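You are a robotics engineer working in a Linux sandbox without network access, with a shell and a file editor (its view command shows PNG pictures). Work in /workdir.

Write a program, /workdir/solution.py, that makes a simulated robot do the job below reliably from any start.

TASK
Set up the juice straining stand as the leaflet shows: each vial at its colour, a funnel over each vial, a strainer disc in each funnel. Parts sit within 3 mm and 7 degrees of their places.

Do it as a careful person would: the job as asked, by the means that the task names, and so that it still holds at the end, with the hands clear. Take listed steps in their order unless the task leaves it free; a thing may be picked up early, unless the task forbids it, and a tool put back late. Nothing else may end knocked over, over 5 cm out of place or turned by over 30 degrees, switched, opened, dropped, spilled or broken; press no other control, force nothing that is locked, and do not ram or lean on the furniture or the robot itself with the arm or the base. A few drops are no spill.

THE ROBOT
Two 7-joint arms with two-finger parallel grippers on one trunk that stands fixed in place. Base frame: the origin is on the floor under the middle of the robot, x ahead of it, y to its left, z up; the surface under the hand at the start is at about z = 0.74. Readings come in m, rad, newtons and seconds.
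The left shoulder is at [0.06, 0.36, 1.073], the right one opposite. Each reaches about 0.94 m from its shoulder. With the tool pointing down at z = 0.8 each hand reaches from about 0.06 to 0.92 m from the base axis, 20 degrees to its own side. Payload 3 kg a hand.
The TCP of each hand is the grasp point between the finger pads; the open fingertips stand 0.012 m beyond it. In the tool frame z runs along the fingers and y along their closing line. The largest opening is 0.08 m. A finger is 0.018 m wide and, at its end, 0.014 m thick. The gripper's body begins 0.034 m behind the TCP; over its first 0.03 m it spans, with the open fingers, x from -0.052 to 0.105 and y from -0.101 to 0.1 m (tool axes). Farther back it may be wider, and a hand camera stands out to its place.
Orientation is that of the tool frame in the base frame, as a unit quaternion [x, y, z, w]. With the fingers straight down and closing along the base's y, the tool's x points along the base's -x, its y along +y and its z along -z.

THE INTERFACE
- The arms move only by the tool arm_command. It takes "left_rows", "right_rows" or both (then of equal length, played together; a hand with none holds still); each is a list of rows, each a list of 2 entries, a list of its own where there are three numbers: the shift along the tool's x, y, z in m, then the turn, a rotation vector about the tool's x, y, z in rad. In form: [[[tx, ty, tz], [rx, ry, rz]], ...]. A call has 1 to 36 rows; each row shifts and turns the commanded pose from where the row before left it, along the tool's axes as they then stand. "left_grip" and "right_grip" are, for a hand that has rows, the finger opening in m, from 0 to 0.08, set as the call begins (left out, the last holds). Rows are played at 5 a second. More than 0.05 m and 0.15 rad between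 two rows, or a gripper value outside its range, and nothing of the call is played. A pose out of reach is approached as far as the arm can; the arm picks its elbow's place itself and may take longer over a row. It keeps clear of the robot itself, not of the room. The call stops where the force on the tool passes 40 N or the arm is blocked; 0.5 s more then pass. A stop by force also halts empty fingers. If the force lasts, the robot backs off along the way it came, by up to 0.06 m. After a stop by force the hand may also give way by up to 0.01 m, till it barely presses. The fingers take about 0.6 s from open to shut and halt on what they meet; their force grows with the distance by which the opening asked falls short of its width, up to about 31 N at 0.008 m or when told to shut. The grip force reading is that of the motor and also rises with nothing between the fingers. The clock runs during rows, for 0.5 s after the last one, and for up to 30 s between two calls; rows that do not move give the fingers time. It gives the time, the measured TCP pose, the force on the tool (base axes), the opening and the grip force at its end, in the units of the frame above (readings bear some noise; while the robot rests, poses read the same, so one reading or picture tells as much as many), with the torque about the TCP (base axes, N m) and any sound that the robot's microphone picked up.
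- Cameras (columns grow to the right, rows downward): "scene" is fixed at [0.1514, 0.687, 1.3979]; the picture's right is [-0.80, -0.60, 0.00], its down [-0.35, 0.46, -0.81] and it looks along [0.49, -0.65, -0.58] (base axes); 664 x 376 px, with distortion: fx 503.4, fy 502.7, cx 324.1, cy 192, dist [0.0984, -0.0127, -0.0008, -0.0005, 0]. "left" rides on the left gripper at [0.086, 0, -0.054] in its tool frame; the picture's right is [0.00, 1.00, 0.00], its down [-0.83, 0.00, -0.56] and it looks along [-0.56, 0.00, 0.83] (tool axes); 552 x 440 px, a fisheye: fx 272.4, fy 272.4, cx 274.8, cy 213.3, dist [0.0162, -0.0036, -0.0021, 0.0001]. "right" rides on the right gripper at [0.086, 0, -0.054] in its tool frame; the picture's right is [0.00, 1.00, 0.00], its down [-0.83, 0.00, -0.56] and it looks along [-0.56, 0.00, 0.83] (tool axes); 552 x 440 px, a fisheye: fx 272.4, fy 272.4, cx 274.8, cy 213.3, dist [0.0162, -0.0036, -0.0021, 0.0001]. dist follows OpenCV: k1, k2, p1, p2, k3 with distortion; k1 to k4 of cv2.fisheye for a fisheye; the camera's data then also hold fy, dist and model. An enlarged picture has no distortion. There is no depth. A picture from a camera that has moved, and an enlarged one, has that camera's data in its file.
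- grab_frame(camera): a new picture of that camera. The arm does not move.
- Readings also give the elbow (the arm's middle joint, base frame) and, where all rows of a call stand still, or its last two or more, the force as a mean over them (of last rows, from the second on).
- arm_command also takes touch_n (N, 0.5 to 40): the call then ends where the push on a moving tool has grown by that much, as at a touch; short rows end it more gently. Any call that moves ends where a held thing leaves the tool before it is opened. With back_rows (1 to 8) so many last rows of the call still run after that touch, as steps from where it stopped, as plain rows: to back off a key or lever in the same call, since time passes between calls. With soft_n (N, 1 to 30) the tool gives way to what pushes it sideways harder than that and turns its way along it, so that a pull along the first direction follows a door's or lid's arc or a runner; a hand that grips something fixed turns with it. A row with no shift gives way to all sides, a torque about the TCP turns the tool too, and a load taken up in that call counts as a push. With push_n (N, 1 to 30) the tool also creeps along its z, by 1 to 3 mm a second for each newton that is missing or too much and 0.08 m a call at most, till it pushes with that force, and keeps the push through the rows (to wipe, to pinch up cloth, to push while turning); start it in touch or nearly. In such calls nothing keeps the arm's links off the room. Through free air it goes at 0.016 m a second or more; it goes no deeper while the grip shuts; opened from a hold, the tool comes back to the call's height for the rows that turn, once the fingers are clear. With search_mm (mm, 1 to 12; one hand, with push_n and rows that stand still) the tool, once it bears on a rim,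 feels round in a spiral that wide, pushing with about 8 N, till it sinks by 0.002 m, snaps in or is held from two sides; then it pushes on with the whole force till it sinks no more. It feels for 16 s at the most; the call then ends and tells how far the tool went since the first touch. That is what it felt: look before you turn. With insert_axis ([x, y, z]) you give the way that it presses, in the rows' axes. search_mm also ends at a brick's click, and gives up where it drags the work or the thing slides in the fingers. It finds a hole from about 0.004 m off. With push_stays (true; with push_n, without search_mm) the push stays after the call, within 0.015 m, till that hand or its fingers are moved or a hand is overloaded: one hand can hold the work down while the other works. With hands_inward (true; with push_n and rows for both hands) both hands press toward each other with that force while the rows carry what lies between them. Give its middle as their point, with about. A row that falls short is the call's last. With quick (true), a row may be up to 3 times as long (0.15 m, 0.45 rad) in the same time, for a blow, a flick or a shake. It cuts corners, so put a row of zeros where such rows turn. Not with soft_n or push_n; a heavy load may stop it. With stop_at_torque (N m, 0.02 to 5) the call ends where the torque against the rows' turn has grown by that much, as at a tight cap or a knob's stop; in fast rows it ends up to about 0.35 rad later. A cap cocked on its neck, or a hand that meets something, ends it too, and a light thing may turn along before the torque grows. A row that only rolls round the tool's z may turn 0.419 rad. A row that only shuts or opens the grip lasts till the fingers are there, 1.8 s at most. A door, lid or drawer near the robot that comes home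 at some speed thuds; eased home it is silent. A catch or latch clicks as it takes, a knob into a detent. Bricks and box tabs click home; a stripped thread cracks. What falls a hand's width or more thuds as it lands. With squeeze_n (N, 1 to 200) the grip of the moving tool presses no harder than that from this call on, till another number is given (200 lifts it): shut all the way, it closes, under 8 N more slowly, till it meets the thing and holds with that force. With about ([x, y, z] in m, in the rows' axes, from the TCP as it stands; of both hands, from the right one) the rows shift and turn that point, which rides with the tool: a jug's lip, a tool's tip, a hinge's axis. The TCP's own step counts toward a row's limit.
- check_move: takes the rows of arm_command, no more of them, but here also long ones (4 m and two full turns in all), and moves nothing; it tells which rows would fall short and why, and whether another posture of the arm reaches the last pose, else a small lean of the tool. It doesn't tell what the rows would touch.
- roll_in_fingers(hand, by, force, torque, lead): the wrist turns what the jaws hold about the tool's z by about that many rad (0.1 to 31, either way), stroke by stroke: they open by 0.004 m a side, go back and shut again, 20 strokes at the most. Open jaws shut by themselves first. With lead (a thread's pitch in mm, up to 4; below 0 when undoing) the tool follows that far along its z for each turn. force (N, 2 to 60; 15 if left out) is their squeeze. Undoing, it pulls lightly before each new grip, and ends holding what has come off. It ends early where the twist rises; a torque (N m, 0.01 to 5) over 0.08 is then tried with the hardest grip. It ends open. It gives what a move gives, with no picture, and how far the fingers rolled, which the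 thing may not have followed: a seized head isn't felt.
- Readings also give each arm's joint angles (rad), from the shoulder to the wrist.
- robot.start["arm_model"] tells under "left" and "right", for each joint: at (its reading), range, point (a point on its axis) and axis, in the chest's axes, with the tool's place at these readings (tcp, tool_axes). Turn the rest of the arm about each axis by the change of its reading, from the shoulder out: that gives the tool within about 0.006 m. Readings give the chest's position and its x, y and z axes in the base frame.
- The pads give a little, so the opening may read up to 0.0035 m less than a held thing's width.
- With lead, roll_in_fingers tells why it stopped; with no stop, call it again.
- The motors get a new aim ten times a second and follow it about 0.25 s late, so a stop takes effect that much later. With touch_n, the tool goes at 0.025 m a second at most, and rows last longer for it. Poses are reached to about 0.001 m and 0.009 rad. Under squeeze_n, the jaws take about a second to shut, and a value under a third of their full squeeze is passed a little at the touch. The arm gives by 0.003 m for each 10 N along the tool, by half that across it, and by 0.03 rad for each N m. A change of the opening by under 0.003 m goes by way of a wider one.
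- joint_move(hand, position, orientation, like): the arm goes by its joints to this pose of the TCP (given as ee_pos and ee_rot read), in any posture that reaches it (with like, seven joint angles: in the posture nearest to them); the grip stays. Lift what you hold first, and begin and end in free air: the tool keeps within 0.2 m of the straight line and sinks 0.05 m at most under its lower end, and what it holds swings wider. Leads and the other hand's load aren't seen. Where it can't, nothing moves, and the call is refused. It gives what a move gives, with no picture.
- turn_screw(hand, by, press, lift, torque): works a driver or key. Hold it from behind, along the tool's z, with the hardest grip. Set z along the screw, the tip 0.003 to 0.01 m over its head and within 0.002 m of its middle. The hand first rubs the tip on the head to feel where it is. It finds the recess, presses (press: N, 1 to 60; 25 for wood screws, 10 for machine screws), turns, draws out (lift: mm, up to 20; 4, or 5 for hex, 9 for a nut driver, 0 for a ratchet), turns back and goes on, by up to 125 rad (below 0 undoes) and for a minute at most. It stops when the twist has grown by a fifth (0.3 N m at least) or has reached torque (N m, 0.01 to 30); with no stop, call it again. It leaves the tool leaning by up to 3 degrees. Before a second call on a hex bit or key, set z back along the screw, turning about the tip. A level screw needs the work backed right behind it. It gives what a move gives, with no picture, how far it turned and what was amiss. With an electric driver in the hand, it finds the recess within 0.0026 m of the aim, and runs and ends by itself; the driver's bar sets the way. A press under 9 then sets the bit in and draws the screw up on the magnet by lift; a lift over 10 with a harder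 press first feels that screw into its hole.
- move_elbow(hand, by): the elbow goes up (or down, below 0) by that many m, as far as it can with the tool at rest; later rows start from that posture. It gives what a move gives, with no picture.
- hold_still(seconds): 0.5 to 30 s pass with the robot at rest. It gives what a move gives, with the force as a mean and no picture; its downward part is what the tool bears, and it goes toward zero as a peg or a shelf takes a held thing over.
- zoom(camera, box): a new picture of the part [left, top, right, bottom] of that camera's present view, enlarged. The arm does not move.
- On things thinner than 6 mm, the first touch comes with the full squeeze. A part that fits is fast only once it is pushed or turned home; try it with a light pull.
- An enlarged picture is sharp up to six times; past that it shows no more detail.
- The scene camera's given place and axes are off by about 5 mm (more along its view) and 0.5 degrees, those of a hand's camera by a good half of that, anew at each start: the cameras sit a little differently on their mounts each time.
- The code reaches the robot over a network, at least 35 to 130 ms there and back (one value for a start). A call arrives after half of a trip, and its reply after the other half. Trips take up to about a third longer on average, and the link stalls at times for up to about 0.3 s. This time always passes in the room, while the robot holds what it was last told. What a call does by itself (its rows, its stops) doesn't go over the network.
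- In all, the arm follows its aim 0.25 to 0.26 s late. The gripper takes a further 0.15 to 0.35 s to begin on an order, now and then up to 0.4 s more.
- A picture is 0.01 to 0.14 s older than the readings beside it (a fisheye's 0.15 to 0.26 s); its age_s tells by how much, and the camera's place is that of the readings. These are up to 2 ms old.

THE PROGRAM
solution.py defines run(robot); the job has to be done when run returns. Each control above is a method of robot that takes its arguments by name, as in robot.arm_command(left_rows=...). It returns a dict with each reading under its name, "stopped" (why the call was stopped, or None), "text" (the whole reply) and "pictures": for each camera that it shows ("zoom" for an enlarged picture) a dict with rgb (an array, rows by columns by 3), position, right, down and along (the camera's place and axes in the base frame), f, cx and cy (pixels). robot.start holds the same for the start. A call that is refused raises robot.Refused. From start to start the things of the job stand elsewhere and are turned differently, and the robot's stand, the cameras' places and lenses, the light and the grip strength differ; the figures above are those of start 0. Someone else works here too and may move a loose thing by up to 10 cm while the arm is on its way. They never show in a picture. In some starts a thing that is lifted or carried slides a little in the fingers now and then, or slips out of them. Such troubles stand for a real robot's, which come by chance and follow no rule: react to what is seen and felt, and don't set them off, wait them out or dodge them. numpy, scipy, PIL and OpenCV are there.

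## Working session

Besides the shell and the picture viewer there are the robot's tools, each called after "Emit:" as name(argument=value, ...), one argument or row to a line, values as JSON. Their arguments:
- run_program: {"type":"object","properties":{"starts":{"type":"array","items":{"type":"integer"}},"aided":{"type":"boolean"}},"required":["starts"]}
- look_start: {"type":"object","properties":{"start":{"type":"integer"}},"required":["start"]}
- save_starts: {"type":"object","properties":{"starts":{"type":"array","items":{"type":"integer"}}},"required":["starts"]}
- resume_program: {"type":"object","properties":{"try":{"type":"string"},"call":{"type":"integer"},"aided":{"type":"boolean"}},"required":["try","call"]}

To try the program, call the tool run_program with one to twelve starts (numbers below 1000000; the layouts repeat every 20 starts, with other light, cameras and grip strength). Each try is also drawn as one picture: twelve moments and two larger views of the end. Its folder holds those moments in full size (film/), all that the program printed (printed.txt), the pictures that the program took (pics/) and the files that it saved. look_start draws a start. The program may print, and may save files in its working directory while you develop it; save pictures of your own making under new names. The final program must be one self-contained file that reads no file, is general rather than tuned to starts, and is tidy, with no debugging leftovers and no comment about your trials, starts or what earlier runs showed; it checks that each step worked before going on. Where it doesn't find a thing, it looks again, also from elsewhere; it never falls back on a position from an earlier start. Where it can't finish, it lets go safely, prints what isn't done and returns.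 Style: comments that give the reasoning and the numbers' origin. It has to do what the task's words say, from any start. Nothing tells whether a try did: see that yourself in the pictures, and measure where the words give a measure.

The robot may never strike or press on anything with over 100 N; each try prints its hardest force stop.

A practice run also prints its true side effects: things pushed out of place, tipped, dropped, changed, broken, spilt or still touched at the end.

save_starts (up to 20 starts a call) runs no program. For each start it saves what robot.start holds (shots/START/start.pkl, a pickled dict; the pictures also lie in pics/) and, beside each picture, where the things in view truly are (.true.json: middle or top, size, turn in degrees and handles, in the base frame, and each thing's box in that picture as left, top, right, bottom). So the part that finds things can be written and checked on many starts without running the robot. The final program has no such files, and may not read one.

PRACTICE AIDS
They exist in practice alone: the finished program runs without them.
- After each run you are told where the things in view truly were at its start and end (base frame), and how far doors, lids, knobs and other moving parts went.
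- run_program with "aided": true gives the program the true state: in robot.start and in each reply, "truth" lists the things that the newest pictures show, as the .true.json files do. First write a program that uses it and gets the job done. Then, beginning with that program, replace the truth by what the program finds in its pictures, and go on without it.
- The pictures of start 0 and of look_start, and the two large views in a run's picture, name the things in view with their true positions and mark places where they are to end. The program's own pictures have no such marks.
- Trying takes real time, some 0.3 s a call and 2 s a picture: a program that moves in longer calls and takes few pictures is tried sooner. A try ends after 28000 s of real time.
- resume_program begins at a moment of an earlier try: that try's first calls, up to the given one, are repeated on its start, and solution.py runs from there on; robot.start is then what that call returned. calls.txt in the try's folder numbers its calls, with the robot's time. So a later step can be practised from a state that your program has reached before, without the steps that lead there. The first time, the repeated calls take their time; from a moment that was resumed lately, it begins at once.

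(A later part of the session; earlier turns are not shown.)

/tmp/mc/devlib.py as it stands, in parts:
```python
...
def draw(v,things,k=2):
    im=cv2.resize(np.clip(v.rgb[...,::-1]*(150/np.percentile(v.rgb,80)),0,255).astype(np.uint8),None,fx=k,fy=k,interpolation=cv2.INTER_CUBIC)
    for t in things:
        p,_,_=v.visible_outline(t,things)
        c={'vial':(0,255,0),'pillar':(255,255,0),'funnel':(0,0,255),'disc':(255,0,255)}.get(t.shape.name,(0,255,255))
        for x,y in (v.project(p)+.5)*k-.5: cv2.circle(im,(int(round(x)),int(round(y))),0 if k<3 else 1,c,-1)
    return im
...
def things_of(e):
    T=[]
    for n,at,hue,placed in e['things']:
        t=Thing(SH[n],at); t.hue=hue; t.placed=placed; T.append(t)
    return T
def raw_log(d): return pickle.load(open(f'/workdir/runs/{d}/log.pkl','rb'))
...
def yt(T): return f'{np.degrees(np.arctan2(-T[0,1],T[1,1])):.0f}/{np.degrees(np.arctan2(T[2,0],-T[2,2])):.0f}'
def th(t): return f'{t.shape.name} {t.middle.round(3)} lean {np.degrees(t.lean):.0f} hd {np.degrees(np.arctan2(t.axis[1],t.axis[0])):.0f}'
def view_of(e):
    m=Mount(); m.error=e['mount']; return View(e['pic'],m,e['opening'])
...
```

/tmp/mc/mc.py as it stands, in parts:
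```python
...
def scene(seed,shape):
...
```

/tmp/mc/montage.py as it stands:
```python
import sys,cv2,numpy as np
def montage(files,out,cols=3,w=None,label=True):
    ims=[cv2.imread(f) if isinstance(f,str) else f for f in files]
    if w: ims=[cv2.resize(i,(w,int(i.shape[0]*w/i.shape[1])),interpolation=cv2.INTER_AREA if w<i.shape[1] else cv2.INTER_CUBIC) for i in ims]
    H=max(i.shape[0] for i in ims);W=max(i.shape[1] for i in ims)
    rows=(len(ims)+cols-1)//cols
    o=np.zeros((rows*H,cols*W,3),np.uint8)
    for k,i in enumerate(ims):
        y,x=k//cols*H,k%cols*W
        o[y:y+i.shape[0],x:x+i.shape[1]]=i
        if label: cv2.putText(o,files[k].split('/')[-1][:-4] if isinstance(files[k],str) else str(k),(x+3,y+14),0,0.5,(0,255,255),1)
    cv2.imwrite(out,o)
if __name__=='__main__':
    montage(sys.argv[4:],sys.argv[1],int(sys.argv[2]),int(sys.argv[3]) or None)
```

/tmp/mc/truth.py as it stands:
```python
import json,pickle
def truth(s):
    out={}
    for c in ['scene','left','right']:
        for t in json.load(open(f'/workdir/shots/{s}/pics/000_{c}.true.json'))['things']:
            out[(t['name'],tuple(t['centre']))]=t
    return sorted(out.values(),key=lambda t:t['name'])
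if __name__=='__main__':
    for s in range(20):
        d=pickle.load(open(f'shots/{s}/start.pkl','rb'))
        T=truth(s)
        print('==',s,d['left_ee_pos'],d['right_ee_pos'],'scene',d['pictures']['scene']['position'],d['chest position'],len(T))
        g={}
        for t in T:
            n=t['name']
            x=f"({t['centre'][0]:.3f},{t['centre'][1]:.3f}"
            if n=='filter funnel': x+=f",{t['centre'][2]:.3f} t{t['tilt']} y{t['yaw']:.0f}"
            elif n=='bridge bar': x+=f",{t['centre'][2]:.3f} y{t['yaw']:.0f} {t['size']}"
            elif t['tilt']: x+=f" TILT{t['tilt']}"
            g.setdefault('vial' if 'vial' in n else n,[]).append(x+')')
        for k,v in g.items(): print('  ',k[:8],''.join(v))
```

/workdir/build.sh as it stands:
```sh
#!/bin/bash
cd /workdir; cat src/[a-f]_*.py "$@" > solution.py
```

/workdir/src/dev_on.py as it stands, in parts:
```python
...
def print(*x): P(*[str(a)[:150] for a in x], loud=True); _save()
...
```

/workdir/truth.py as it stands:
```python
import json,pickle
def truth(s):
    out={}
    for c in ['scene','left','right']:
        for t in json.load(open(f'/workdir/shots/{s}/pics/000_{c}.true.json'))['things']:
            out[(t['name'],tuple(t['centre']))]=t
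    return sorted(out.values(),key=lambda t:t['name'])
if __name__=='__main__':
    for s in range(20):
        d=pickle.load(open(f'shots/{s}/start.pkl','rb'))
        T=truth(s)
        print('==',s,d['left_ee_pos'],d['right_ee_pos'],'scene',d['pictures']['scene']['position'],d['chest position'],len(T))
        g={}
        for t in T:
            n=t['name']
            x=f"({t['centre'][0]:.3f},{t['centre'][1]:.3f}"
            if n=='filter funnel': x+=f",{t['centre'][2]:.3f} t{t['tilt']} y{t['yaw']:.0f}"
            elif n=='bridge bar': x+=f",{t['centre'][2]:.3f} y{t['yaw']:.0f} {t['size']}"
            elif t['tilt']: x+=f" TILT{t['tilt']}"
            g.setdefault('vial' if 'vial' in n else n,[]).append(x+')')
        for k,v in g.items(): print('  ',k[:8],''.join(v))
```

```bash
cd /workdir; for d in runs/01[1-7]_start*; do if [ -f $d/dbg.txt ]; then awk -v d=$(basename $d) '/ plan /{p=$0} /left the tool/ && /STOP/{print d, "|", substr(p,1,110); print "      ", substr($0,1,75); f=1; next} f&&/admit/{print "      ->", substr($0,1,90); f=0}' $d/dbg.txt; fi; done | head -150
```

```text
012_start37 |  142.6 plan vial [0.585 0.342 0.771] lean 0 hd -167 left gap 12 -0/-0>0/0 to [ 0.559 -0.006  0.748] draw (0.0 
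        158.8   STOP left [ 0.558 -0.006  0.834] stopped in row 26 (left hand): th
      ->  177.3 admit vial [ 0.558 -0.006  0.779] lean 0 hd 38 True hue -141 placed
013_start46 |  199.5 plan vial [0.568 0.29  0.771] lean 0 hd -130 left gap 12 90/-0>75/0 to [0.558 0.106 0.748] draw (0.0 0.
        213.0   STOP left [0.563 0.201 0.894] stopped in row 12 (left hand): the h
      ->  237.7 admit vial [0.568 0.29  0.771] lean 0 hd -114 True hue 43 
013_start49 |  369.4 plan pillar [0.483 0.304 0.786] lean 0 hd -178 left gap 12 105/0>105/-0 to [0.608 0.208 0.748] draw (0.
        394.3   STOP left [0.53  0.268 0.85 ] stopped in row 7 (left hand): the he
      ->  421.7 admit pillar [0.482 0.303 0.786] lean 0 hd -167 True  
013_start54 |  468.2 plan vial [0.702 0.376 0.771] lean 0 hd -164 left gap 12 -15/-0>-15/0 to [ 0.508 -0.012  0.748] draw (0
        488.0   STOP left [0.639 0.251 0.879] stopped in row 13 (left hand): the h
      ->  552.7 admit vial [0.633 0.314 0.754] lean 89 hd -159 True hue -58 
015_start61 |  170.7 plan vial [0.424 0.282 0.771] lean 0 hd 133 left gap 12 -90/-0>-90/-0 to [ 0.409 -0.056  0.748] draw (0
        182.8   STOP left [0.422 0.28  0.894] stopped in row 8 (left hand): the he
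      ->  246.1 admit vial [0.472 0.27  0.755] lean 89 hd -16 True hue -139 
015_start62 |  774.1 plan vial [0.647 0.433 0.754] lean 89 hd 60 left gap 12 60/45>135/-44 to [0.559 0.099 0.748] draw (0.0 
        804.5   STOP left [0.616 0.299 0.905] stopped in row 30 (left hand): the h
      ->  860.9 admit vial [0.653 0.345 0.754] lean 89 hd -8 True hue 110 
015_start62 |  869.5 plan vial [0.653 0.345 0.754] lean 89 hd -8 left gap 12 172/-30>180/59 to [0.559 0.099 0.748] draw (0.0
        890.0   STOP left [0.658 0.311 0.895] stopped in row 10 (left hand): the h
      ->  921.9 admit vial [0.707 0.336 0.771] lean 180 hd 41 True hue 106 
015_start64 |  522.2 plan vial [0.747 0.308 0.754] lean 90 hd -151 left gap 11 -151/45>15/-45 to [ 0.61  -0.063  0.748] draw
        541.0   STOP left [0.728 0.297 0.896] stopped in row 8 (left hand): the he
      ->  602.1 admit vial [0.718 0.29  0.754] lean 90 hd -142 True hue -64 
015_start65 |   74.5 plan vial [0.671 0.411 0.771] lean 0 hd 60 left gap 12 0/0>-0/0 to [0.559 0.161 0.748] draw (0.0 0.0 0.
         88.6   STOP left [0.621 0.301 0.88 ] stopped in row 12 (left hand): the h
      ->  142.9 admit vial [0.655 0.437 0.754] lean 90 hd -82 True hue 5 
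015_start65 |  577.3 plan vial [0.497 0.36  0.771] lean 0 hd 134 left gap 12 -165/0>-135/-0 to [0.559 0.049 0.748] draw (0.0
        590.5   STOP left [0.499 0.355 0.895] stopped in row 8 (left hand): the he
      ->  646.2 admit vial [0.518 0.308 0.755] lean 89 hd -70 True hue 120 
015_start65 |  895.0 plan pillar [0.459 0.304 0.786] lean 0 hd 46 left gap 12 -60/-0>-60/-0 to [ 0.559 -0.11   0.748] draw (
        907.3   STOP left [0.459 0.304 0.91 ] stopped in row 7 (left hand): the he
      ->  932.0 admit pillar [0.458 0.302 0.786] lean 0 hd -131 True  
015_start65 | 1607.8 plan disc [ 0.399 -0.202  0.763] lean 0 hd -20 right gap 12 60/0>60/0 to [0.559 0.048 0.84 ] draw (0.0 
       1625.8   STOP right [ 0.499 -0.047  0.93 ] stopped in row 16 (right hand): 
      -> 1679.5 admit disc [ 0.403 -0.162  0.752] lean 105 hd -143 True  
015_start65 | 2049.9 plan disc [0.419 0.02  0.752] lean 105 hd -90 right gap 7 -90/38>135/-67 to [0.559 0.049 0.84 ] draw (0
       2071.7   STOP right [ 0.418 -0.003  0.912] stopped in row 8 (right hand): t
      -> 2130.2 admit disc [0.379 0.078 0.752] lean 106 hd 134 True  
015_start68 |   74.8 plan vial [0.685 0.421 0.771] lean 0 hd -175 left gap 12 0/-0>-0/0 to [0.56  0.049 0.748] draw (0.0 0.0
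         87.6   STOP left [0.685 0.412 0.878] stopped in row 7 (left hand): the he
      ->  111.3 admit vial [0.685 0.42  0.771] lean 0 hd -21 True hue 108 
015_start68 |  594.3 plan bar [0.445 0.053 0.752] lean 0 hd 125 left gap 8 -99/-0>-90/-0 to [0.56  0.049 0.836] draw (0.0 0.
        611.7   STOP left [0.441 0.022 0.875] stopped in row 8 (left hand): the he
      ->  631.3 admit bar [0.446 0.052 0.752] lean 0 hd 134 True  
015_start69 |  181.3 plan vial [0.731 0.184 0.771] lean 0 hd 64 left gap 12 45/0>45/0 to [0.609 0.107 0.748] draw (0.0 0.0 0
        194.8   STOP left [0.618 0.113 0.834] stopped in row 10 (left hand): the h
      ->  259.3 admit vial [0.739 0.151 0.755] lean 89 hd -6 True hue 44 
015_start69 |  585.5 plan vial [0.693 0.449 0.771] lean 0 hd 62 left gap 12 120/0>120/-0 to [ 0.609 -0.062  0.748] draw (0.0
        609.9   STOP left [0.663 0.284 0.895] stopped in row 22 (left hand): the h
      ->  662.7 admit vial [0.692 0.368 0.754] lean 90 hd 61 True hue -67 
015_start69 | 1471.6 plan disc [ 0.549 -0.256  0.763] lean 0 hd 128 right gap 12 0/-0>-0/0 to [ 0.611 -0.006  0.84 ] draw (0
       1485.9   STOP right [ 0.55  -0.257  0.927] stopped in row 8 (right hand): t
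      -> 1505.0 admit disc [ 0.551 -0.257  0.763] lean 0 hd -111 True  
016_start82 |  660.1 plan funnel [ 0.633 -0.387  0.768] lean 0 hd -104 right gap 12 90/-0>90/0 to [ 0.56  -0.013  0.808] dra
        675.0   STOP right [ 0.628 -0.347  0.92 ] stopped in row 10 (right hand): 
      ->  737.2 admit funnel [ 0.741 -0.388  0.768] lean 179 hd 5 True  
016_start82 |  857.7 plan funnel [ 0.7   -0.378  0.761] lean 90 hd 0 right gap 12 0/30>91/-60 to [ 0.56  -0.012  0.808] draw
        881.8   STOP right [ 0.723 -0.375  0.888] stopped in row 7 (right hand): t
      ->  943.4 admit funnel [ 0.823 -0.299  0.761] lean 91 hd -42 True  
016_start86 |  454.6 plan funnel [ 0.727 -0.193  0.768] lean 0 hd -152 right gap 12 60/-0>60/0 to [0.558 0.05  0.808] draw (
        469.5   STOP right [ 0.689 -0.146  0.91 ] stopped in row 10 (right hand): 
      ->  529.1 admit funnel [ 0.723 -0.074  0.761] lean 90 hd 100 True  
016_start97 |  444.3 plan bar [0.452 0.235 0.752] lean 0 hd -146 left gap 11 89/10>90/10 to [0.559 0.051 0.836] draw (0.0 0.
        460.8   STOP left [0.454 0.25  0.876] stopped in row 7 (left hand): the he
      ->  486.1 admit bar [0.455 0.235 0.752] lean 0 hd 148 True  
017_start107 |  356.2 plan pillar [0.537 0.396 0.786] lean 0 hd 129 left gap 12 60/0>60/0 to [0.61  0.258 0.748] draw (0.0 0.
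        369.6   STOP left [0.571 0.33  0.85 ] stopped in row 8 (left hand): the he
      ->  424.2 admit pillar [0.567 0.438 0.751] lean 90 hd 63 True  
017_start107 |  690.9 plan funnel [ 0.867 -0.229  0.768] lean 0 hd -114 right gap 12 24/-20>60/-20 to [ 0.609 -0.014  0.808] 
        706.3   STOP right [ 0.797 -0.174  0.91 ] stopped in row 11 (right hand): 
      ->  726.2 admit funnel [ 0.864 -0.229  0.768] lean 0 hd -92 True  
017_start110 |  409.2 plan bar [0.507 0.25  0.752] lean 0 hd -41 left gap 12 -90/0>-90/0 to [0.659 0.101 0.836] draw (0.0 0.0
        424.8   STOP left [0.552 0.206 0.873] stopped in row 10 (left hand): the h
017_start119 |  141.2 plan vial [0.659 0.351 0.771] lean 0 hd -9 left gap 12 120/-0>120/-0 to [0.66  0.045 0.748] draw (0.0 0
        183.0   STOP left [0.658 0.163 0.837] stopped in row 32 (left hand): the h
      ->  255.5 admit vial [0.656 0.196 0.793] lean 2 hd 52 True hue -142 
017_start119 |  361.7 plan vial [0.677 0.422 0.771] lean 0 hd -157 left gap 12 135/0>90/-0 to [ 0.659 -0.011  0.748] draw (0.
        374.1   STOP left [0.678 0.417 0.893] stopped in row 8 (left hand): the he
      ->  434.9 admit vial [0.71  0.443 0.754] lean 90 hd 33 True hue -72 
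```

```bash
cd /workdir; ./build.sh; export OMP_NUM_THREADS=1 OPENBLAS_NUM_THREADS=1; cat > t49.py <<'E'
from devlib import *
L=raw_log('017_start110')
ims=[]
for n in (53,54,55):
    e=L[n]; v=view_of(e); ims.append(draw(v,things_of(e),1)); print(n,e['t'],[ (a[0],a[1][:3,3].round(3),yt(a[1])) for a in e['arms']])
cv2.imwrite('view/a.png',np.hstack(ims))
for t in things_of(L[53]): print(th(t))
E
python t49.py
```

```text
53 416.2 [('left', array([0.508, 0.25 , 0.803]), '-90/-0'), ('right', array([ 0.499, -0.376,  1.2  ]), '0/-0')]
54 434.0 [('left', array([0.494, 0.205, 0.939]), '-0/4'), ('right', array([ 0.499, -0.376,  1.2  ]), '0/-0')]
55 440.9 [('left', array([0.611, 0.206, 0.94 ]), '-180/4'), ('right', array([ 0.499, -0.376,  1.2  ]), '0/-0')]
base [0.659 0.101 0.761] lean 0 hd -67
rack [ 0.661 -0.221  0.778] lean 0 hd -15
leaflet [0.862 0.25  0.743] lean 60 hd 162
disc [ 0.579 -0.142  0.763] lean 0 hd -27
disc [ 0.555 -0.234  0.762] lean 0 hd 47
disc [ 0.509 -0.322  0.762] lean 0 hd 58
disc [ 0.664 -0.402  0.762] lean 0 hd 113
disc [ 0.492 -0.234  0.762] lean 0 hd -19
funnel [ 0.661 -0.276  0.778] lean 0 hd -14
funnel [ 0.662 -0.221  0.778] lean 0 hd -14
funnel [ 0.661 -0.165  0.778] lean 0 hd -15
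funnel [ 0.84  -0.188  0.768] lean 0 hd -142
funnel [ 0.852 -0.093  0.768] lean 0 hd -150
bar [0.507 0.25  0.752] lean 0 hd -41
vial [0.659 0.045 0.779] lean 0 hd -67
vial [0.659 0.157 0.779] lean 0 hd -67
vial [ 0.66  -0.011  0.779] lean 0 hd -65
vial [0.659 0.101 0.779] lean 0 hd -69
vial [0.66  0.213 0.779] lean 0 hd -68
pillar [0.659 0.259 0.794] lean 0 hd -71
pillar [ 0.659 -0.058  0.794] lean 0 hd -74
```

```bash
cd /workdir; cat > t50.py <<'E'
import cv2,glob,numpy as np
ims=[]
for s in range(20):
    f=glob.glob(f'shots/{s}/pics/*scene.png')[0]; im=cv2.imread(f).astype(float); im=np.clip(im*150/np.percentile(im,80),0,255).astype(np.uint8)
    im=im[:,0:500]; cv2.putText(im,str(s),(5,20),0,.7,(0,255,255),2); ims.append(cv2.resize(im,(400,300),interpolation=cv2.INTER_AREA))
cv2.imwrite('view/a.png',np.vstack([np.hstack(ims[i:i+5]) for i in range(0,20,5)]))
E
python t50.py
```

```text
(no output)
```

View /workdir/view/a.png

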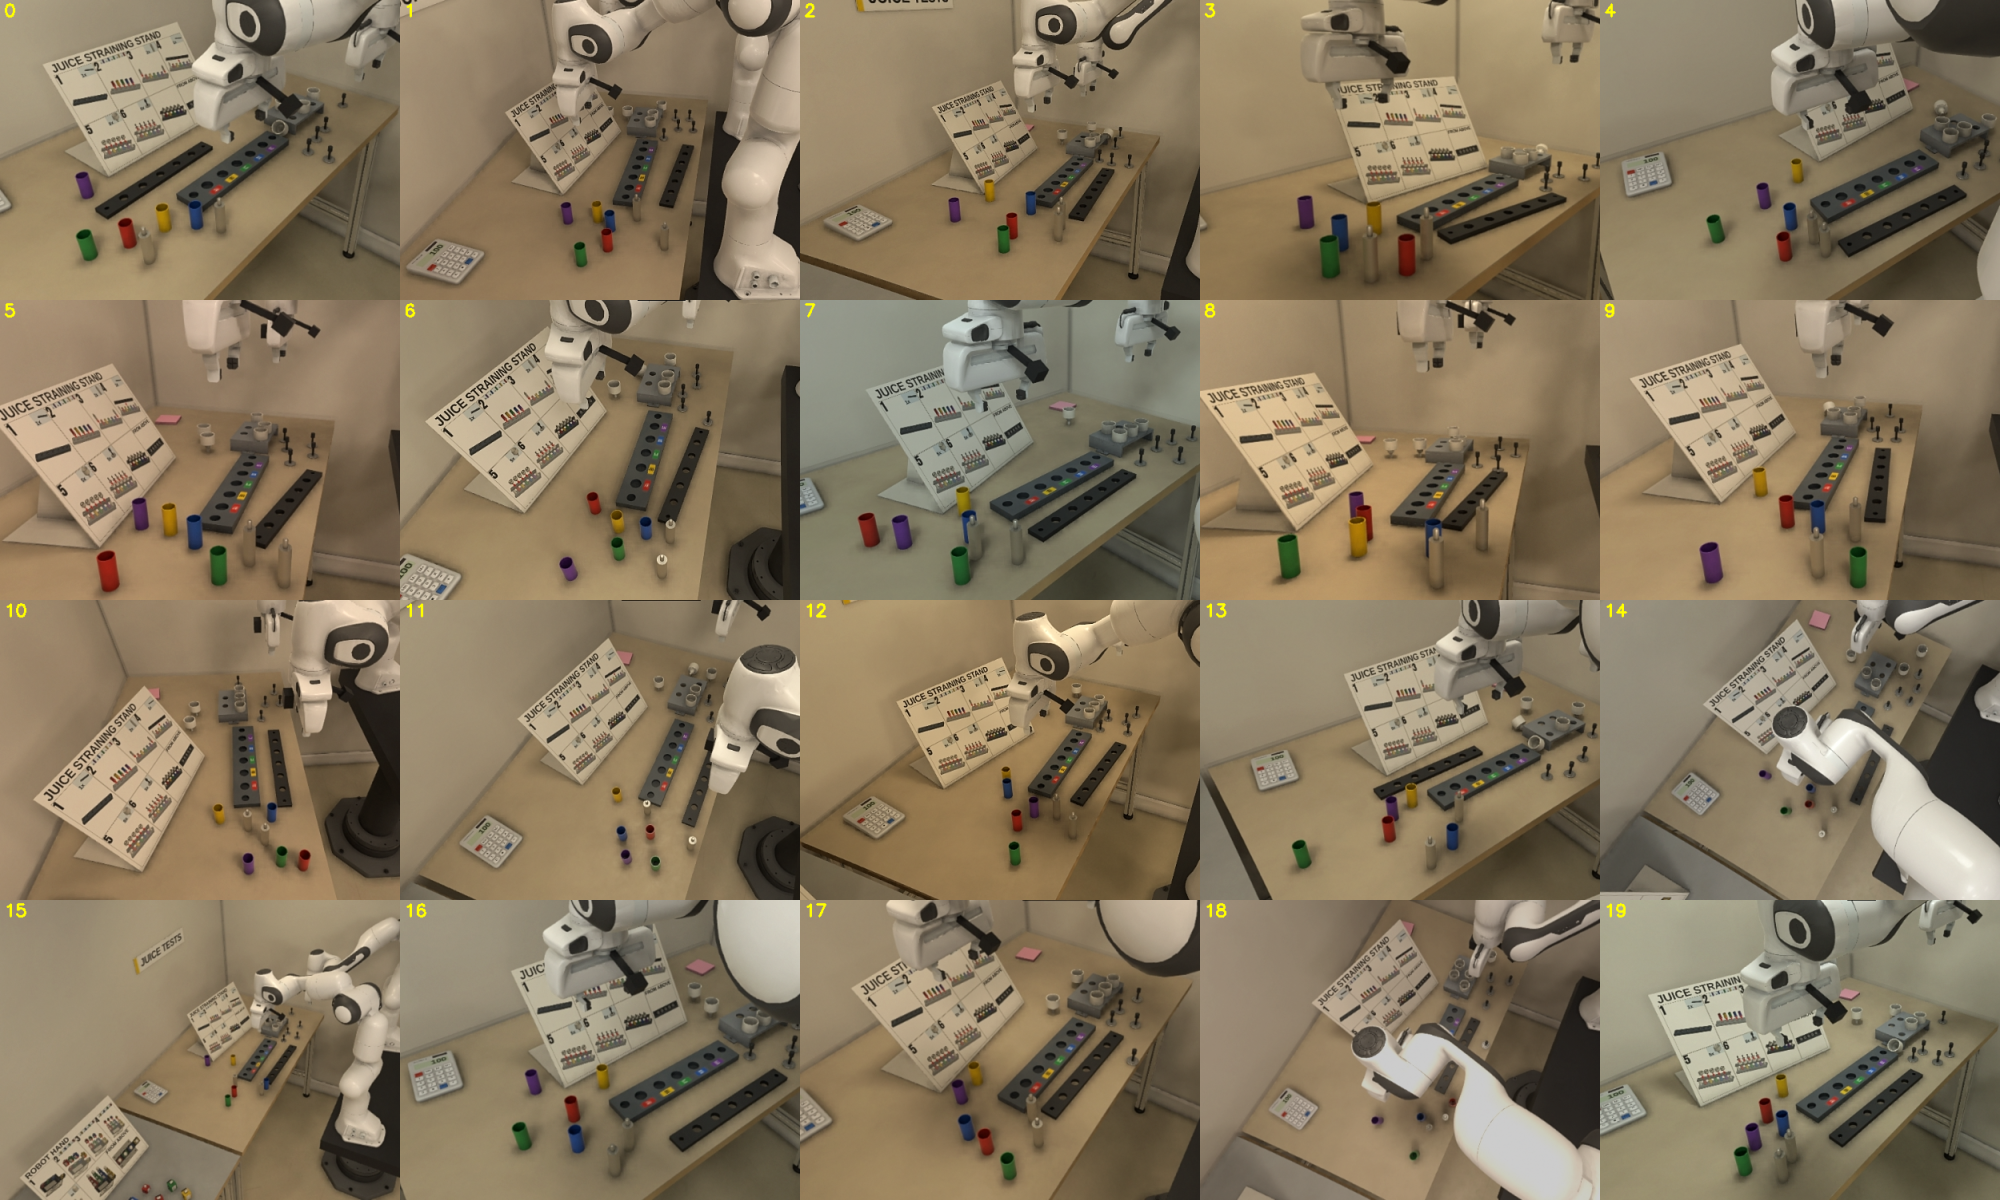

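```bash
cd /workdir; cp -r src src_v5; cat ed.py; cat t25.py; sed -n 60,342p src/a_shapes.py
```

```text
def sub(f,a,b,n=1):
    s=open(f).read(); assert s.count(a)>=1,(f,a); assert n==0 or s.count(a)==n,(f,a,s.count(a)); open(f,'w').write(s.replace(a,b))
def span(f,a,b,new):
    s=open(f).read(); i=s.index(a); j=s.index(b,i) if b else len(s); open(f,'w').write(s[:i]+new+s[j:])
A,B,C,D,E,F=[f'/workdir/src/{x}.py' for x in 'a_shapes b_vision c_motion d_bench e_plan f_job'.split()]
from mc import *
# dry run of the whole job on the planner alone
def dry(s):
    B,_=load_bench(s); A=arms_for(s,B,-1); o=[]; t0=time.time(); vet=set()
    def go(P,tag):
        for a in A:
            if a is not P.arm and distance(a.tool,a.rest(B.wall))>.01:
                T=a.rest(B.wall); a.joints=a.foresee(a.home,glide(a.home_tool,T,.05))[0]; a.tool=T
        p=P.hold.part; a=P.arm; T=P.path[-1]; q=a.foresee(a.joints,P.path)
        a.tool,a.joints=T,q[0]
        if (j:=a.better_posture()) is not None: a.joints=j
        p.at=P.seat.at; B.note_seat(p)
        if tag or P.gap<.006 or abs(P.pick[2,2])<.9: o.append(f'{tag}{p.shape.name} {yt(P.pick)}>{yt(T)} g{P.gap*1e3:.0f}')
    def aside(p):
        if can_be_picked(Room(B,B.without(p)),A,p):
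            for ly in (False,True) if p.lean>LYING else (False,):
                S=stepping_stones(B,A,p,ly)
                if P:=next(plans(B,A,[(p,x) for x in S]),None): go(P,'LAY ' if ly else 'ASIDE '); return True
    for step in STEPS:
        while B.loose(step):
            for sh in STEPS[STEPS.index(step)+1:]:
                for p in B.loose(sh):
                    if B.base.distance(p.cloud).min()<.11 and not p.vetted:
                        p.vetted=True; L=B.as_built_up_to(p); P=next(plans(L,A,[(p,L.seats(sh)[0])],tries=30),None)
                        if (not P or P.gap<.006) and not aside(p):
                            o.append(f'STUCK {sh.name} {bool(P)}')
            for parts in ([p for p in B.loose(step) if p.lean>LYING],[p for p in B.loose(step) if p.lean<=LYING]):
                if parts and (P:=next(plans(B,A,B.tasks(parts)),None)): go(P,''); break
                if any(map(aside,parts)): break
            else:
                p=B.loose(step)[0]
                if len(o)<9 and (x:=next(pushes(B,A,p,[]),None)):
                    d=(x[3]-x[2])[:3,3]; o.append(f'PUSH {x[0].name} {yt(x[2])} {d}'); p.at=shifted(p.at,d-.005*unit(d)); continue
                o.append(f'FAIL {step.name}'); return o,time.time()-t0
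    return o,time.time()-t0
for s in map(int,sys.argv[1:]):
    o,t=dry(s); print(s,f'{t:.0f}s',' | '.join(o),flush=True)

def angle_between(a, b):
    return np.arccos(np.clip((np.sum(a[:3, :3] * b[:3, :3]) - 1) / 2, -1, 1))


def tool_turn(yaw, tilt):
    """Tool orientation, from degrees. A positive tilt lifts the camera's side of the hand."""
    return turn(np.radians(yaw) * UP) @ DOWNWARD @ turn([0, np.radians(tilt), 0])


# ---------------------------------------------------------------------------------------------
# Shapes. An outline is an array of rows [point, tangent].

def circle(centre, radius, step):
    count = max(8, round(2 * np.pi * radius / step))
    angle = (np.arange(count) + 0.5) * 2 * np.pi / count
    cos, sin, zero = np.cos(angle), np.sin(angle), np.zeros(count)
    return np.hstack([np.c_[cos, sin, zero] * radius + centre, np.c_[-sin, cos, zero]])


def line(a, b, step):
    a, b = np.array(a, float), np.array(b, float)
    count = max(1, round(np.linalg.norm(b - a) / step))
    share = (np.arange(count)[:, None] + 0.5) / count
    return np.hstack([a + share * (b - a), np.tile(unit(b - a), (count, 1))])


def rectangle(low, high, z, step):
    corners = [(low[0], low[1], z), (high[0], low[1], z), (high[0], high[1], z),
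               (low[0], high[1], z)]
    return np.vstack([line(corners[i - 1], corners[i], step) for i in range(4)])


class Solid:
    """A union of boxes (low corner, high corner) and of cylinders (radius, from, to) about z."""

    def __init__(self, boxes=(), cylinders=()):
        self.boxes = [(np.array(low, float), np.array(high, float)) for low, high in boxes]
        self.cylinders = list(cylinders)
        boxes = [*boxes, *(((-r, -r, low), (r, r, high)) for r, low, high in cylinders)]
        self.corners = np.array([corner for box in boxes for corner in product(*zip(*box))])
        low, high = np.transpose(boxes, (1, 2, 0))[..., None]
        self.centres, self.halves = (low + high) / 2, (high - low) / 2
        self.ball = (self.corners.min(0) + self.corners.max(0)) / 2  # a sphere round it all
        self.ball_radius = np.linalg.norm(self.corners - self.ball, axis=1).max()
        self.extent = self.corners.max(0) - self.ball

    def distance(self, points):
        """Signed distance of points in the solid's own frame."""
        flat = points.reshape(-1, 3).T
        x, y, z = (np.abs(flat[i] - self.centres[i]) - self.halves[i] for i in range(3))
        if self.cylinders:
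            first = len(self.boxes)
            x[first:], y[first:] = np.hypot(flat[0], flat[1]) - self.halves[0, first:], -np.inf
        outside = np.sqrt(np.maximum(x, 0) ** 2 + np.maximum(y, 0) ** 2 + np.maximum(z, 0) ** 2)
        inside = np.minimum(np.maximum(np.maximum(x, y), z), 0)
        return (outside + inside).min(0).reshape(points.shape[:-1])

    def hides(self, points, eye, grow):
        """Which points the solid, grown by so much, hides from the eye (all in its own frame)."""
        hidden = np.zeros(len(points), bool)
        aside = np.linalg.norm(np.cross(unit(eye - points), self.ball - eye), axis=1)
        near = aside < self.ball_radius + 2 * abs(grow)
        if near.any():
            hidden[near] = self.blocks(points[near], eye - points[near], grow)
        return hidden

    def blocks(self, points, ray, grow):
        ray = np.where(np.abs(ray) < 1e-9, 1e-9, ray)
        hidden = np.zeros(len(points), bool)
        for low, high in self.boxes:
            a, b = (low - grow - points) / ray, (high + grow - points) / ray
            enter, leave = np.minimum(a, b).max(1), np.maximum(a, b).min(1)
            hidden |= np.maximum(enter, 0) < np.minimum(leave, 1)
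        if self.cylinders:
            square = (ray[:, :2] ** 2).sum(1)
            nearest = -(points[:, :2] * ray[:, :2]).sum(1) / square
            miss = ((points[:, :2] + nearest[:, None] * ray[:, :2]) ** 2).sum(1)
        for radius, bottom, top in self.cylinders:
            half = np.sqrt(np.maximum((radius + grow) ** 2 - miss, 0) / square)
            a = (bottom - grow - points[:, 2]) / ray[:, 2]
            b = (top + grow - points[:, 2]) / ray[:, 2]
            enter = np.maximum(np.minimum(a, b), nearest - half)
            leave = np.minimum(np.maximum(a, b), nearest + half)
            hidden |= np.maximum(enter, 0) < np.minimum(leave, 1)
        return hidden

    def surface(self, step):
        """Points all over the surface, no further apart than step."""
        def span(a, b):
            return np.linspace(a, b, int(np.ceil((b - a) / step)) + 1)

        points = []
        for low, high in self.boxes:
            grid = np.stack(np.meshgrid(*map(span, low, high)), -1).reshape(-1, 3)
            points.append(grid[(np.isclose(grid, low) | np.isclose(grid, high)).any(1)])
        for radius, bottom, top in self.cylinders:
            points += [circle(z * UP, radius, step)[:, :3] for z in span(bottom, top)]
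        return np.vstack(points)


class Round(Solid):
    """A turned part. Its frame stands at its foot, with z along its axis.

    grips: heights for the middle of the pads, best first. leans: degrees from upright in which
    it lies by itself. bore: inner radius of an open top.
    """

    def __init__(self, name, cylinders, grips, leans, bore=0.0):
        super().__init__(cylinders=cylinders)
        self.name, self.leans, self.height = name, leans, cylinders[-1][2]
        self.grips = [(height * UP, 2 * radius) for height in grips
                      for radius, bottom, top in cylinders if bottom < height <= top]
        self.middle = self.height / 2 * UP
        self.cloud = self.surface(0.005)
        self.rings = [circle(z * UP, r, 0.0025) for r, low, high in cylinders for z in (low, high)]
        if bore:
            self.rings.append(circle(self.height * UP, bore, 0.004))
        # 40 rows of the outline as seen from 0.3 m off, every 5 degrees from the axis.
        outlines = [self.outline(self.middle + turn([0, angle, 0]) @ (0.3 * UP))
                    for angle in np.radians(np.arange(0, 181, 5))]
        self.sketches = np.array([rows[np.arange(40) * len(rows) // 40] for rows in outlines])

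    def outline(self, eye):
        rows = list(self.rings)
        reach, bearing = np.hypot(eye[0], eye[1]), np.arctan2(eye[1], eye[0])
        for radius, bottom, top in self.cylinders:
            if reach > 1.5 * radius:  # the flanks are where the lines of sight graze
                for side in (-1, 1):
                    angle = bearing + side * np.arccos(radius / reach)
                    x, y = radius * np.cos(angle), radius * np.sin(angle)
                    rows.append(line((x, y, bottom), (x, y, top), 0.0025))
        rows = np.vstack(rows)
        return rows[~self.hides(rows[:, :3], eye, -0.0003)]

    def sketch(self, middles, axes, eye):
        """The points and tangents of rough outlines, for many poses at once."""
        sight = unit(eye - middles)
        cosine = (sight * axes).sum(1, keepdims=True)
        across = unit(sight - cosine * axes)
        frames = np.stack([across, np.cross(axes, across), axes], 1)
        rows = self.sketches[np.rint(np.degrees(np.arccos(cosine[:, 0])) / 5).astype(int)]
        return middles[:, None] + (rows[..., :3] - self.middle) @ frames, rows[..., 3:] @ frames


class Plate(Solid):
    """A flat thing. Its frame lies in its top face, with y along its length."""

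    def __init__(self, name, low, high, thickness, marks, depth=None):
        super().__init__(boxes=[((*low, -(depth or thickness)), (*high, 0))])
        self.name, self.thickness, self.leans = name, thickness, ()
        # Held across its width near the middle, with the fingertips just above its underside.
        self.grips = [(np.array([0, y, 0.0105 - thickness]), high[0] - low[0])
                      for y in (0, 0.015, -0.015, 0.03, -0.03)]
        self.middle = np.zeros(3)
        self.cloud = self.surface(0.008)
        self.face = np.vstack([rectangle(low, high, 0, 0.008)] + marks)
        self.rows = np.vstack([self.face, rectangle(low, high, -thickness, 0.016)])

    def outline(self, eye):
        return self.rows[~self.hides(self.rows[:, :3], eye, -0.0003)]


# All sizes were measured in enlarged pictures of the things, to about 0.2 mm.
VIAL = Round('vial', [(0.014, 0, 0.062)], (0.050, 0.056, 0.060, 0.036, 0.021, 0.006), (90,),
             bore=0.012)
PILLAR = Round('pillar', [(0.011, 0, 0.076), (0.0044, 0.076, 0.092)],
               (0.065, 0.071, 0.052, 0.037, 0.022, 0.007), (90,))
FUNNEL = Round('funnel', [(0.0038, 0, 0.012), (0.0098, 0.0173, 0.028), (0.021, 0.028, 0.056)],
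               (0.045, 0.050, 0.038, 0.032), (58, 90), bore=0.0185)
DISC = Round('disc', [(0.017, 0, 0.003), (0.0034, 0.003, 0.029), (0.0064, 0.031, 0.045)],
             (0.039, 0.042, 0.032, 0.001), (104,))

VIAL_HOLES = 0.056 * np.arange(2, -3, -1)  # along the base and the bar, from the robot's left
PILLAR_HOLES = (0.158, -0.158)
HOLE_DEPTH = 0.013  # of all holes in the base
SHOULDER = 0.076  # the height on a pillar at which the bar rests
CUP = 0.028  # the height on a funnel at which it rests on the bar
CUP_FLOOR = 0.0315  # the height in a funnel at which a disc rests
LABEL_X = -0.0305  # the coloured labels are 17 x 36 mm and lie in front of their holes

BASE = Plate('base', (-0.044, -0.18), (0.036, 0.18), 0.021,
             [circle((0, y, 0), 0.0146, 0.004) for y in VIAL_HOLES]
             + [circle((0, y, 0), 0.0114, 0.004) for y in PILLAR_HOLES]
             + [rectangle((LABEL_X - 0.0085, y - 0.018), (LABEL_X + 0.0085, y + 0.018), 0, 0.008)
                for y in VIAL_HOLES])
LETTERS = Solid([((LABEL_X - 0.005, y - 0.004, 0), (LABEL_X + 0.005, y + 0.004, 0))
                 for y in VIAL_HOLES])
BAR = Plate('bar', (-0.022, -0.174), (0.022, 0.174), 0.012,
            [circle((0, y, 0), 0.0107, 0.003) for y in VIAL_HOLES]
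            + [circle((0, y, 0), 0.0048, 0.003) for y in PILLAR_HOLES])
RACK_HOLES = [(0, -0.056, 0), (0, 0, 0), (0, 0.056, 0), (0.06, -0.028, 0), (0.06, 0.028, 0)]
RACK_TOP = 0.038
RACK = Plate('rack', (-0.029, -0.086), (0.089, 0.086), 0.008,
             [circle(hole, 0.0115, 0.005) for hole in RACK_HOLES], depth=RACK_TOP)
# The leaflet is an A3 board with a printed grid. Its x runs up the board from the lower edge.
LEAFLET = Plate('leaflet', (0, -0.213), (0.305, 0.213), 0.004,
                [line((0.01, y, 0), (0.276, y, 0), 0.016) for y in (-0.102, 0, 0.102)]
                + [line((0.143, -0.2, 0), (0.143, 0.2, 0), 0.016)])
LEAFLET_LEAN = turn([0, -np.radians(60), 0])


def spins(shape, at):
    """The poses in which the shape looks the same as at this one."""
    step = 15 if isinstance(shape, Round) else 180
    return [at @ pose(turn(angle * UP)) for angle in np.radians(np.arange(0, 360, step))]


@lru_cache(maxsize=64)
def hand_solid(opening, whole=True):
    """The gripper in the tool frame: the data sheet's extents, filled in from side views.

    If not whole, it is only what the hand's own camera can have in its picture.
    """
    boxes = [((-0.025, -0.102, -0.100), (0.025, 0.102, -0.034))]  # body
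    if whole:
        boxes += [((-0.054, -0.018, -0.080), (-0.025, 0.018, -0.038)),  # box on the body
                  ((0.070, -0.020, -0.083), (0.108, 0.020, -0.038)),  # camera
                  ((0.025, -0.009, -0.098), (0.075, 0.009, -0.060)),  # camera stalk
                  ((-0.060, -0.110, -0.160), (0.060, 0.110, -0.100))]  # flange, handle and cable
    for inner, outer, top, tip, half in ((0, 0.0145, -0.0065, 0.012, 0.009),  # pad
                                         (0.009, 0.021, -0.015, -0.0065, 0.010),
                                         (0.012, 0.027, -0.034, -0.015, 0.0105)):
        near, far = opening / 2 + inner, opening / 2 + outer
        boxes += [((-half, near, top), (half, far, tip)), ((-half, -far, top), (half, -near, tip))]
    return Solid(boxes)


PAD_MIDDLE = 0.003  # beyond the TCP


class Thing:
    """A shape at a pose. A vial also has a hue, and a part in its place a thing that bears it."""

    def __init__(self, shape, at=None):
        self.shape, self.at = shape, at
        self.hue = self.bearer = None
        self.base_at = np.eye(4)  # of a thing that bears others: the base's pose in its frame
        self.vetted = False  # whether it is known to stay within reach as the stand grows

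    def put(self, rotation, middle):
        self.at = pose(rotation, middle - rotation @ self.shape.middle)
        return self

    @property
    def axis(self):
        return self.at[:3, 2]

    @property
    def middle(self):
        return apply(self.at, self.shape.middle)

    @property
    def cloud(self):
        return apply(self.at, self.shape.cloud)

    @property
    def lean(self):
        return np.arccos(np.clip(self.axis[2], -1, 1))

    def distance(self, points):
        return self.shape.distance(into(self.at, points))

    def can_rest(self, others, slack):
        """Whether it touches the table or one of the others, and is mostly outside them."""
        cloud = self.cloud
        height = cloud[:, 2].min() - TABLE
        gaps = np.min([np.ones(len(cloud))] + [other.distance(cloud) for other in others], 0)
        return height > -slack and min(height, gaps.min()) < slack and np.mean(gaps < -slack) < 0.25

    def settle(self):
        """A part found within 4 mm of the table rests on it, upright if within 5 degrees of that."""
        if self.cloud[:, 2].min() < TABLE + 0.004:
            if self.lean < np.radians(2 if self.shape is BAR else 5):
                self.put(turn(turn_between(self.axis, UP)) @ self.at[:3, :3], self.middle)
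            self.at = shifted(self.at, (TABLE - self.cloud[:, 2].min()) * UP)

    def hides(self, points, eye, grow):
        return self.shape.hides(into(self.at, points), into(self.at, eye), grow)

    def outline(self, eye):
        rows = self.shape.outline(into(self.at, eye))
        return apply(self.at, rows[:, :3]), rows[:, 3:] @ self.at[:3, :3].T
```

```bash
cd /workdir; cat > t51.py <<'E'
import glob,re,numpy as np
for d in sorted(glob.glob('runs/01[2-7]_start*/dbg.txt')):
    p=''
    for l in open(d):
        if ' plan ' in l: p=l.split()[2]
        m=re.search(r'held view (\d+) sc (\S+) slip \((.*?)\) \[(.*?)\]',l)
        if m:
            s=np.array(m[3].split(),float); r=np.array(m[4].split(),float)
            if np.linalg.norm(s)>4 or np.linalg.norm(r)>6: print(d[5:17],p,m[2],s,r)
E
python t51.py
```

```text
012_start36/ disc 0.62 [-4.6  0.7  3.2] [ 0.1  4.2 -0. ]
013_start46/ vial 0.86 [ 0.3 -0.  14.7] [ 1.  -1.1 -0.1]
013_start54/ vial 0.56 [-4.8  0.4  0.1] [ 0.  40.4  0.1]
013_start54/ vial 0.72 [ 2.2  0.  -2.8] [ 0.1 18.1 -0.1]
015_start64/ vial 0.78 [ 1.1  0.2 12.4] [-0.2 -0.3  0. ]
015_start64/ funnel 0.69 [ 0.9 -0.1  4.5] [ 0.1 -0.3  0. ]
015_start64/ disc 0.73 [ 0.9 -0.2  9.2] [ 0.1 -2.7  0. ]
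015_start65/ vial 0.65 [-0.3  0.1  6.5] [ 0.1 16.2  0.1]
015_start65/ vial 0.78 [-1.8  0.  -1.2] [-0.   6.6  0. ]
015_start68/ vial 0.67 [-2.7  0.3 14.6] [-0.3 -0.1  0. ]
015_start68/ vial 0.67 [-3.7  0.7 -0.4] [ 1.   9.7 -0.1]
015_start69/ disc 0.54 [-3.5 -0.2  3. ] [ 0.4  2.8 -0. ]
016_start81/ disc 0.58 [ 4.  -0.1 12.7] [ 0.1 -9.2  0.1]
016_start81/ disc 0.71 [10.  -0.1 -0.6] [-0.3 -4.  -0.4]
016_start81/ disc 0.68 [ 4.   0.6 -5.9] [1.2 3.2 1.3]
016_start81/ disc 0.54 [-6.3  0.3 -8.2] [-0.1 -4.9 -0.1]
016_start81/ disc 0.60 [-4.7  0.3 -0.8] [0.1 7.7 0.1]
016_start81/ disc 0.61 [ 3. -0. 12.] [ 0.6 -6.6  0.4]
016_start81/ disc 0.65 [ 5.5  0.1 -4.3] [-0.6  2.  -0.5]
016_start81/ disc 0.68 [ 9.9  0.6 -2.6] [-0.3 -3.  -0.2]
016_start81/ disc 0.68 [-10.8   0.1  -9. ] [ 0.7 -3.5  0.4]
016_start81/ disc 0.76 [-5.6 -0.2  2. ] [-0.2  4.4 -0.2]
016_start82/ funnel 0.85 [ 1.9  0.5 -1.5] [ 0.3 -8.4  0.5]
016_start82/ funnel 0.87 [-1.2  0.   1.3] [0.  6.9 0. ]
016_start82/ funnel 0.63 [21.6  0.4 16.1] [ -0.1 -29.3  -0.2]
016_start85/ disc 0.64 [0.7 0.4 6.7] [-0.3  0.6 -0. ]
016_start97/ disc 0.69 [-3.5  0.3  2.5] [0.1 2.  0. ]
017_start101 disc 0.52 [ 5.5  0.1 -2.5] [ 0.1 -3.4  0. ]
017_start101 disc 0.64 [-4.8  0.   2.6] [-0.1 -0.1 -0.1]
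017_start107 disc 0.66 [0.4 0.  5.2] [0.9 0.8 0. ]
```

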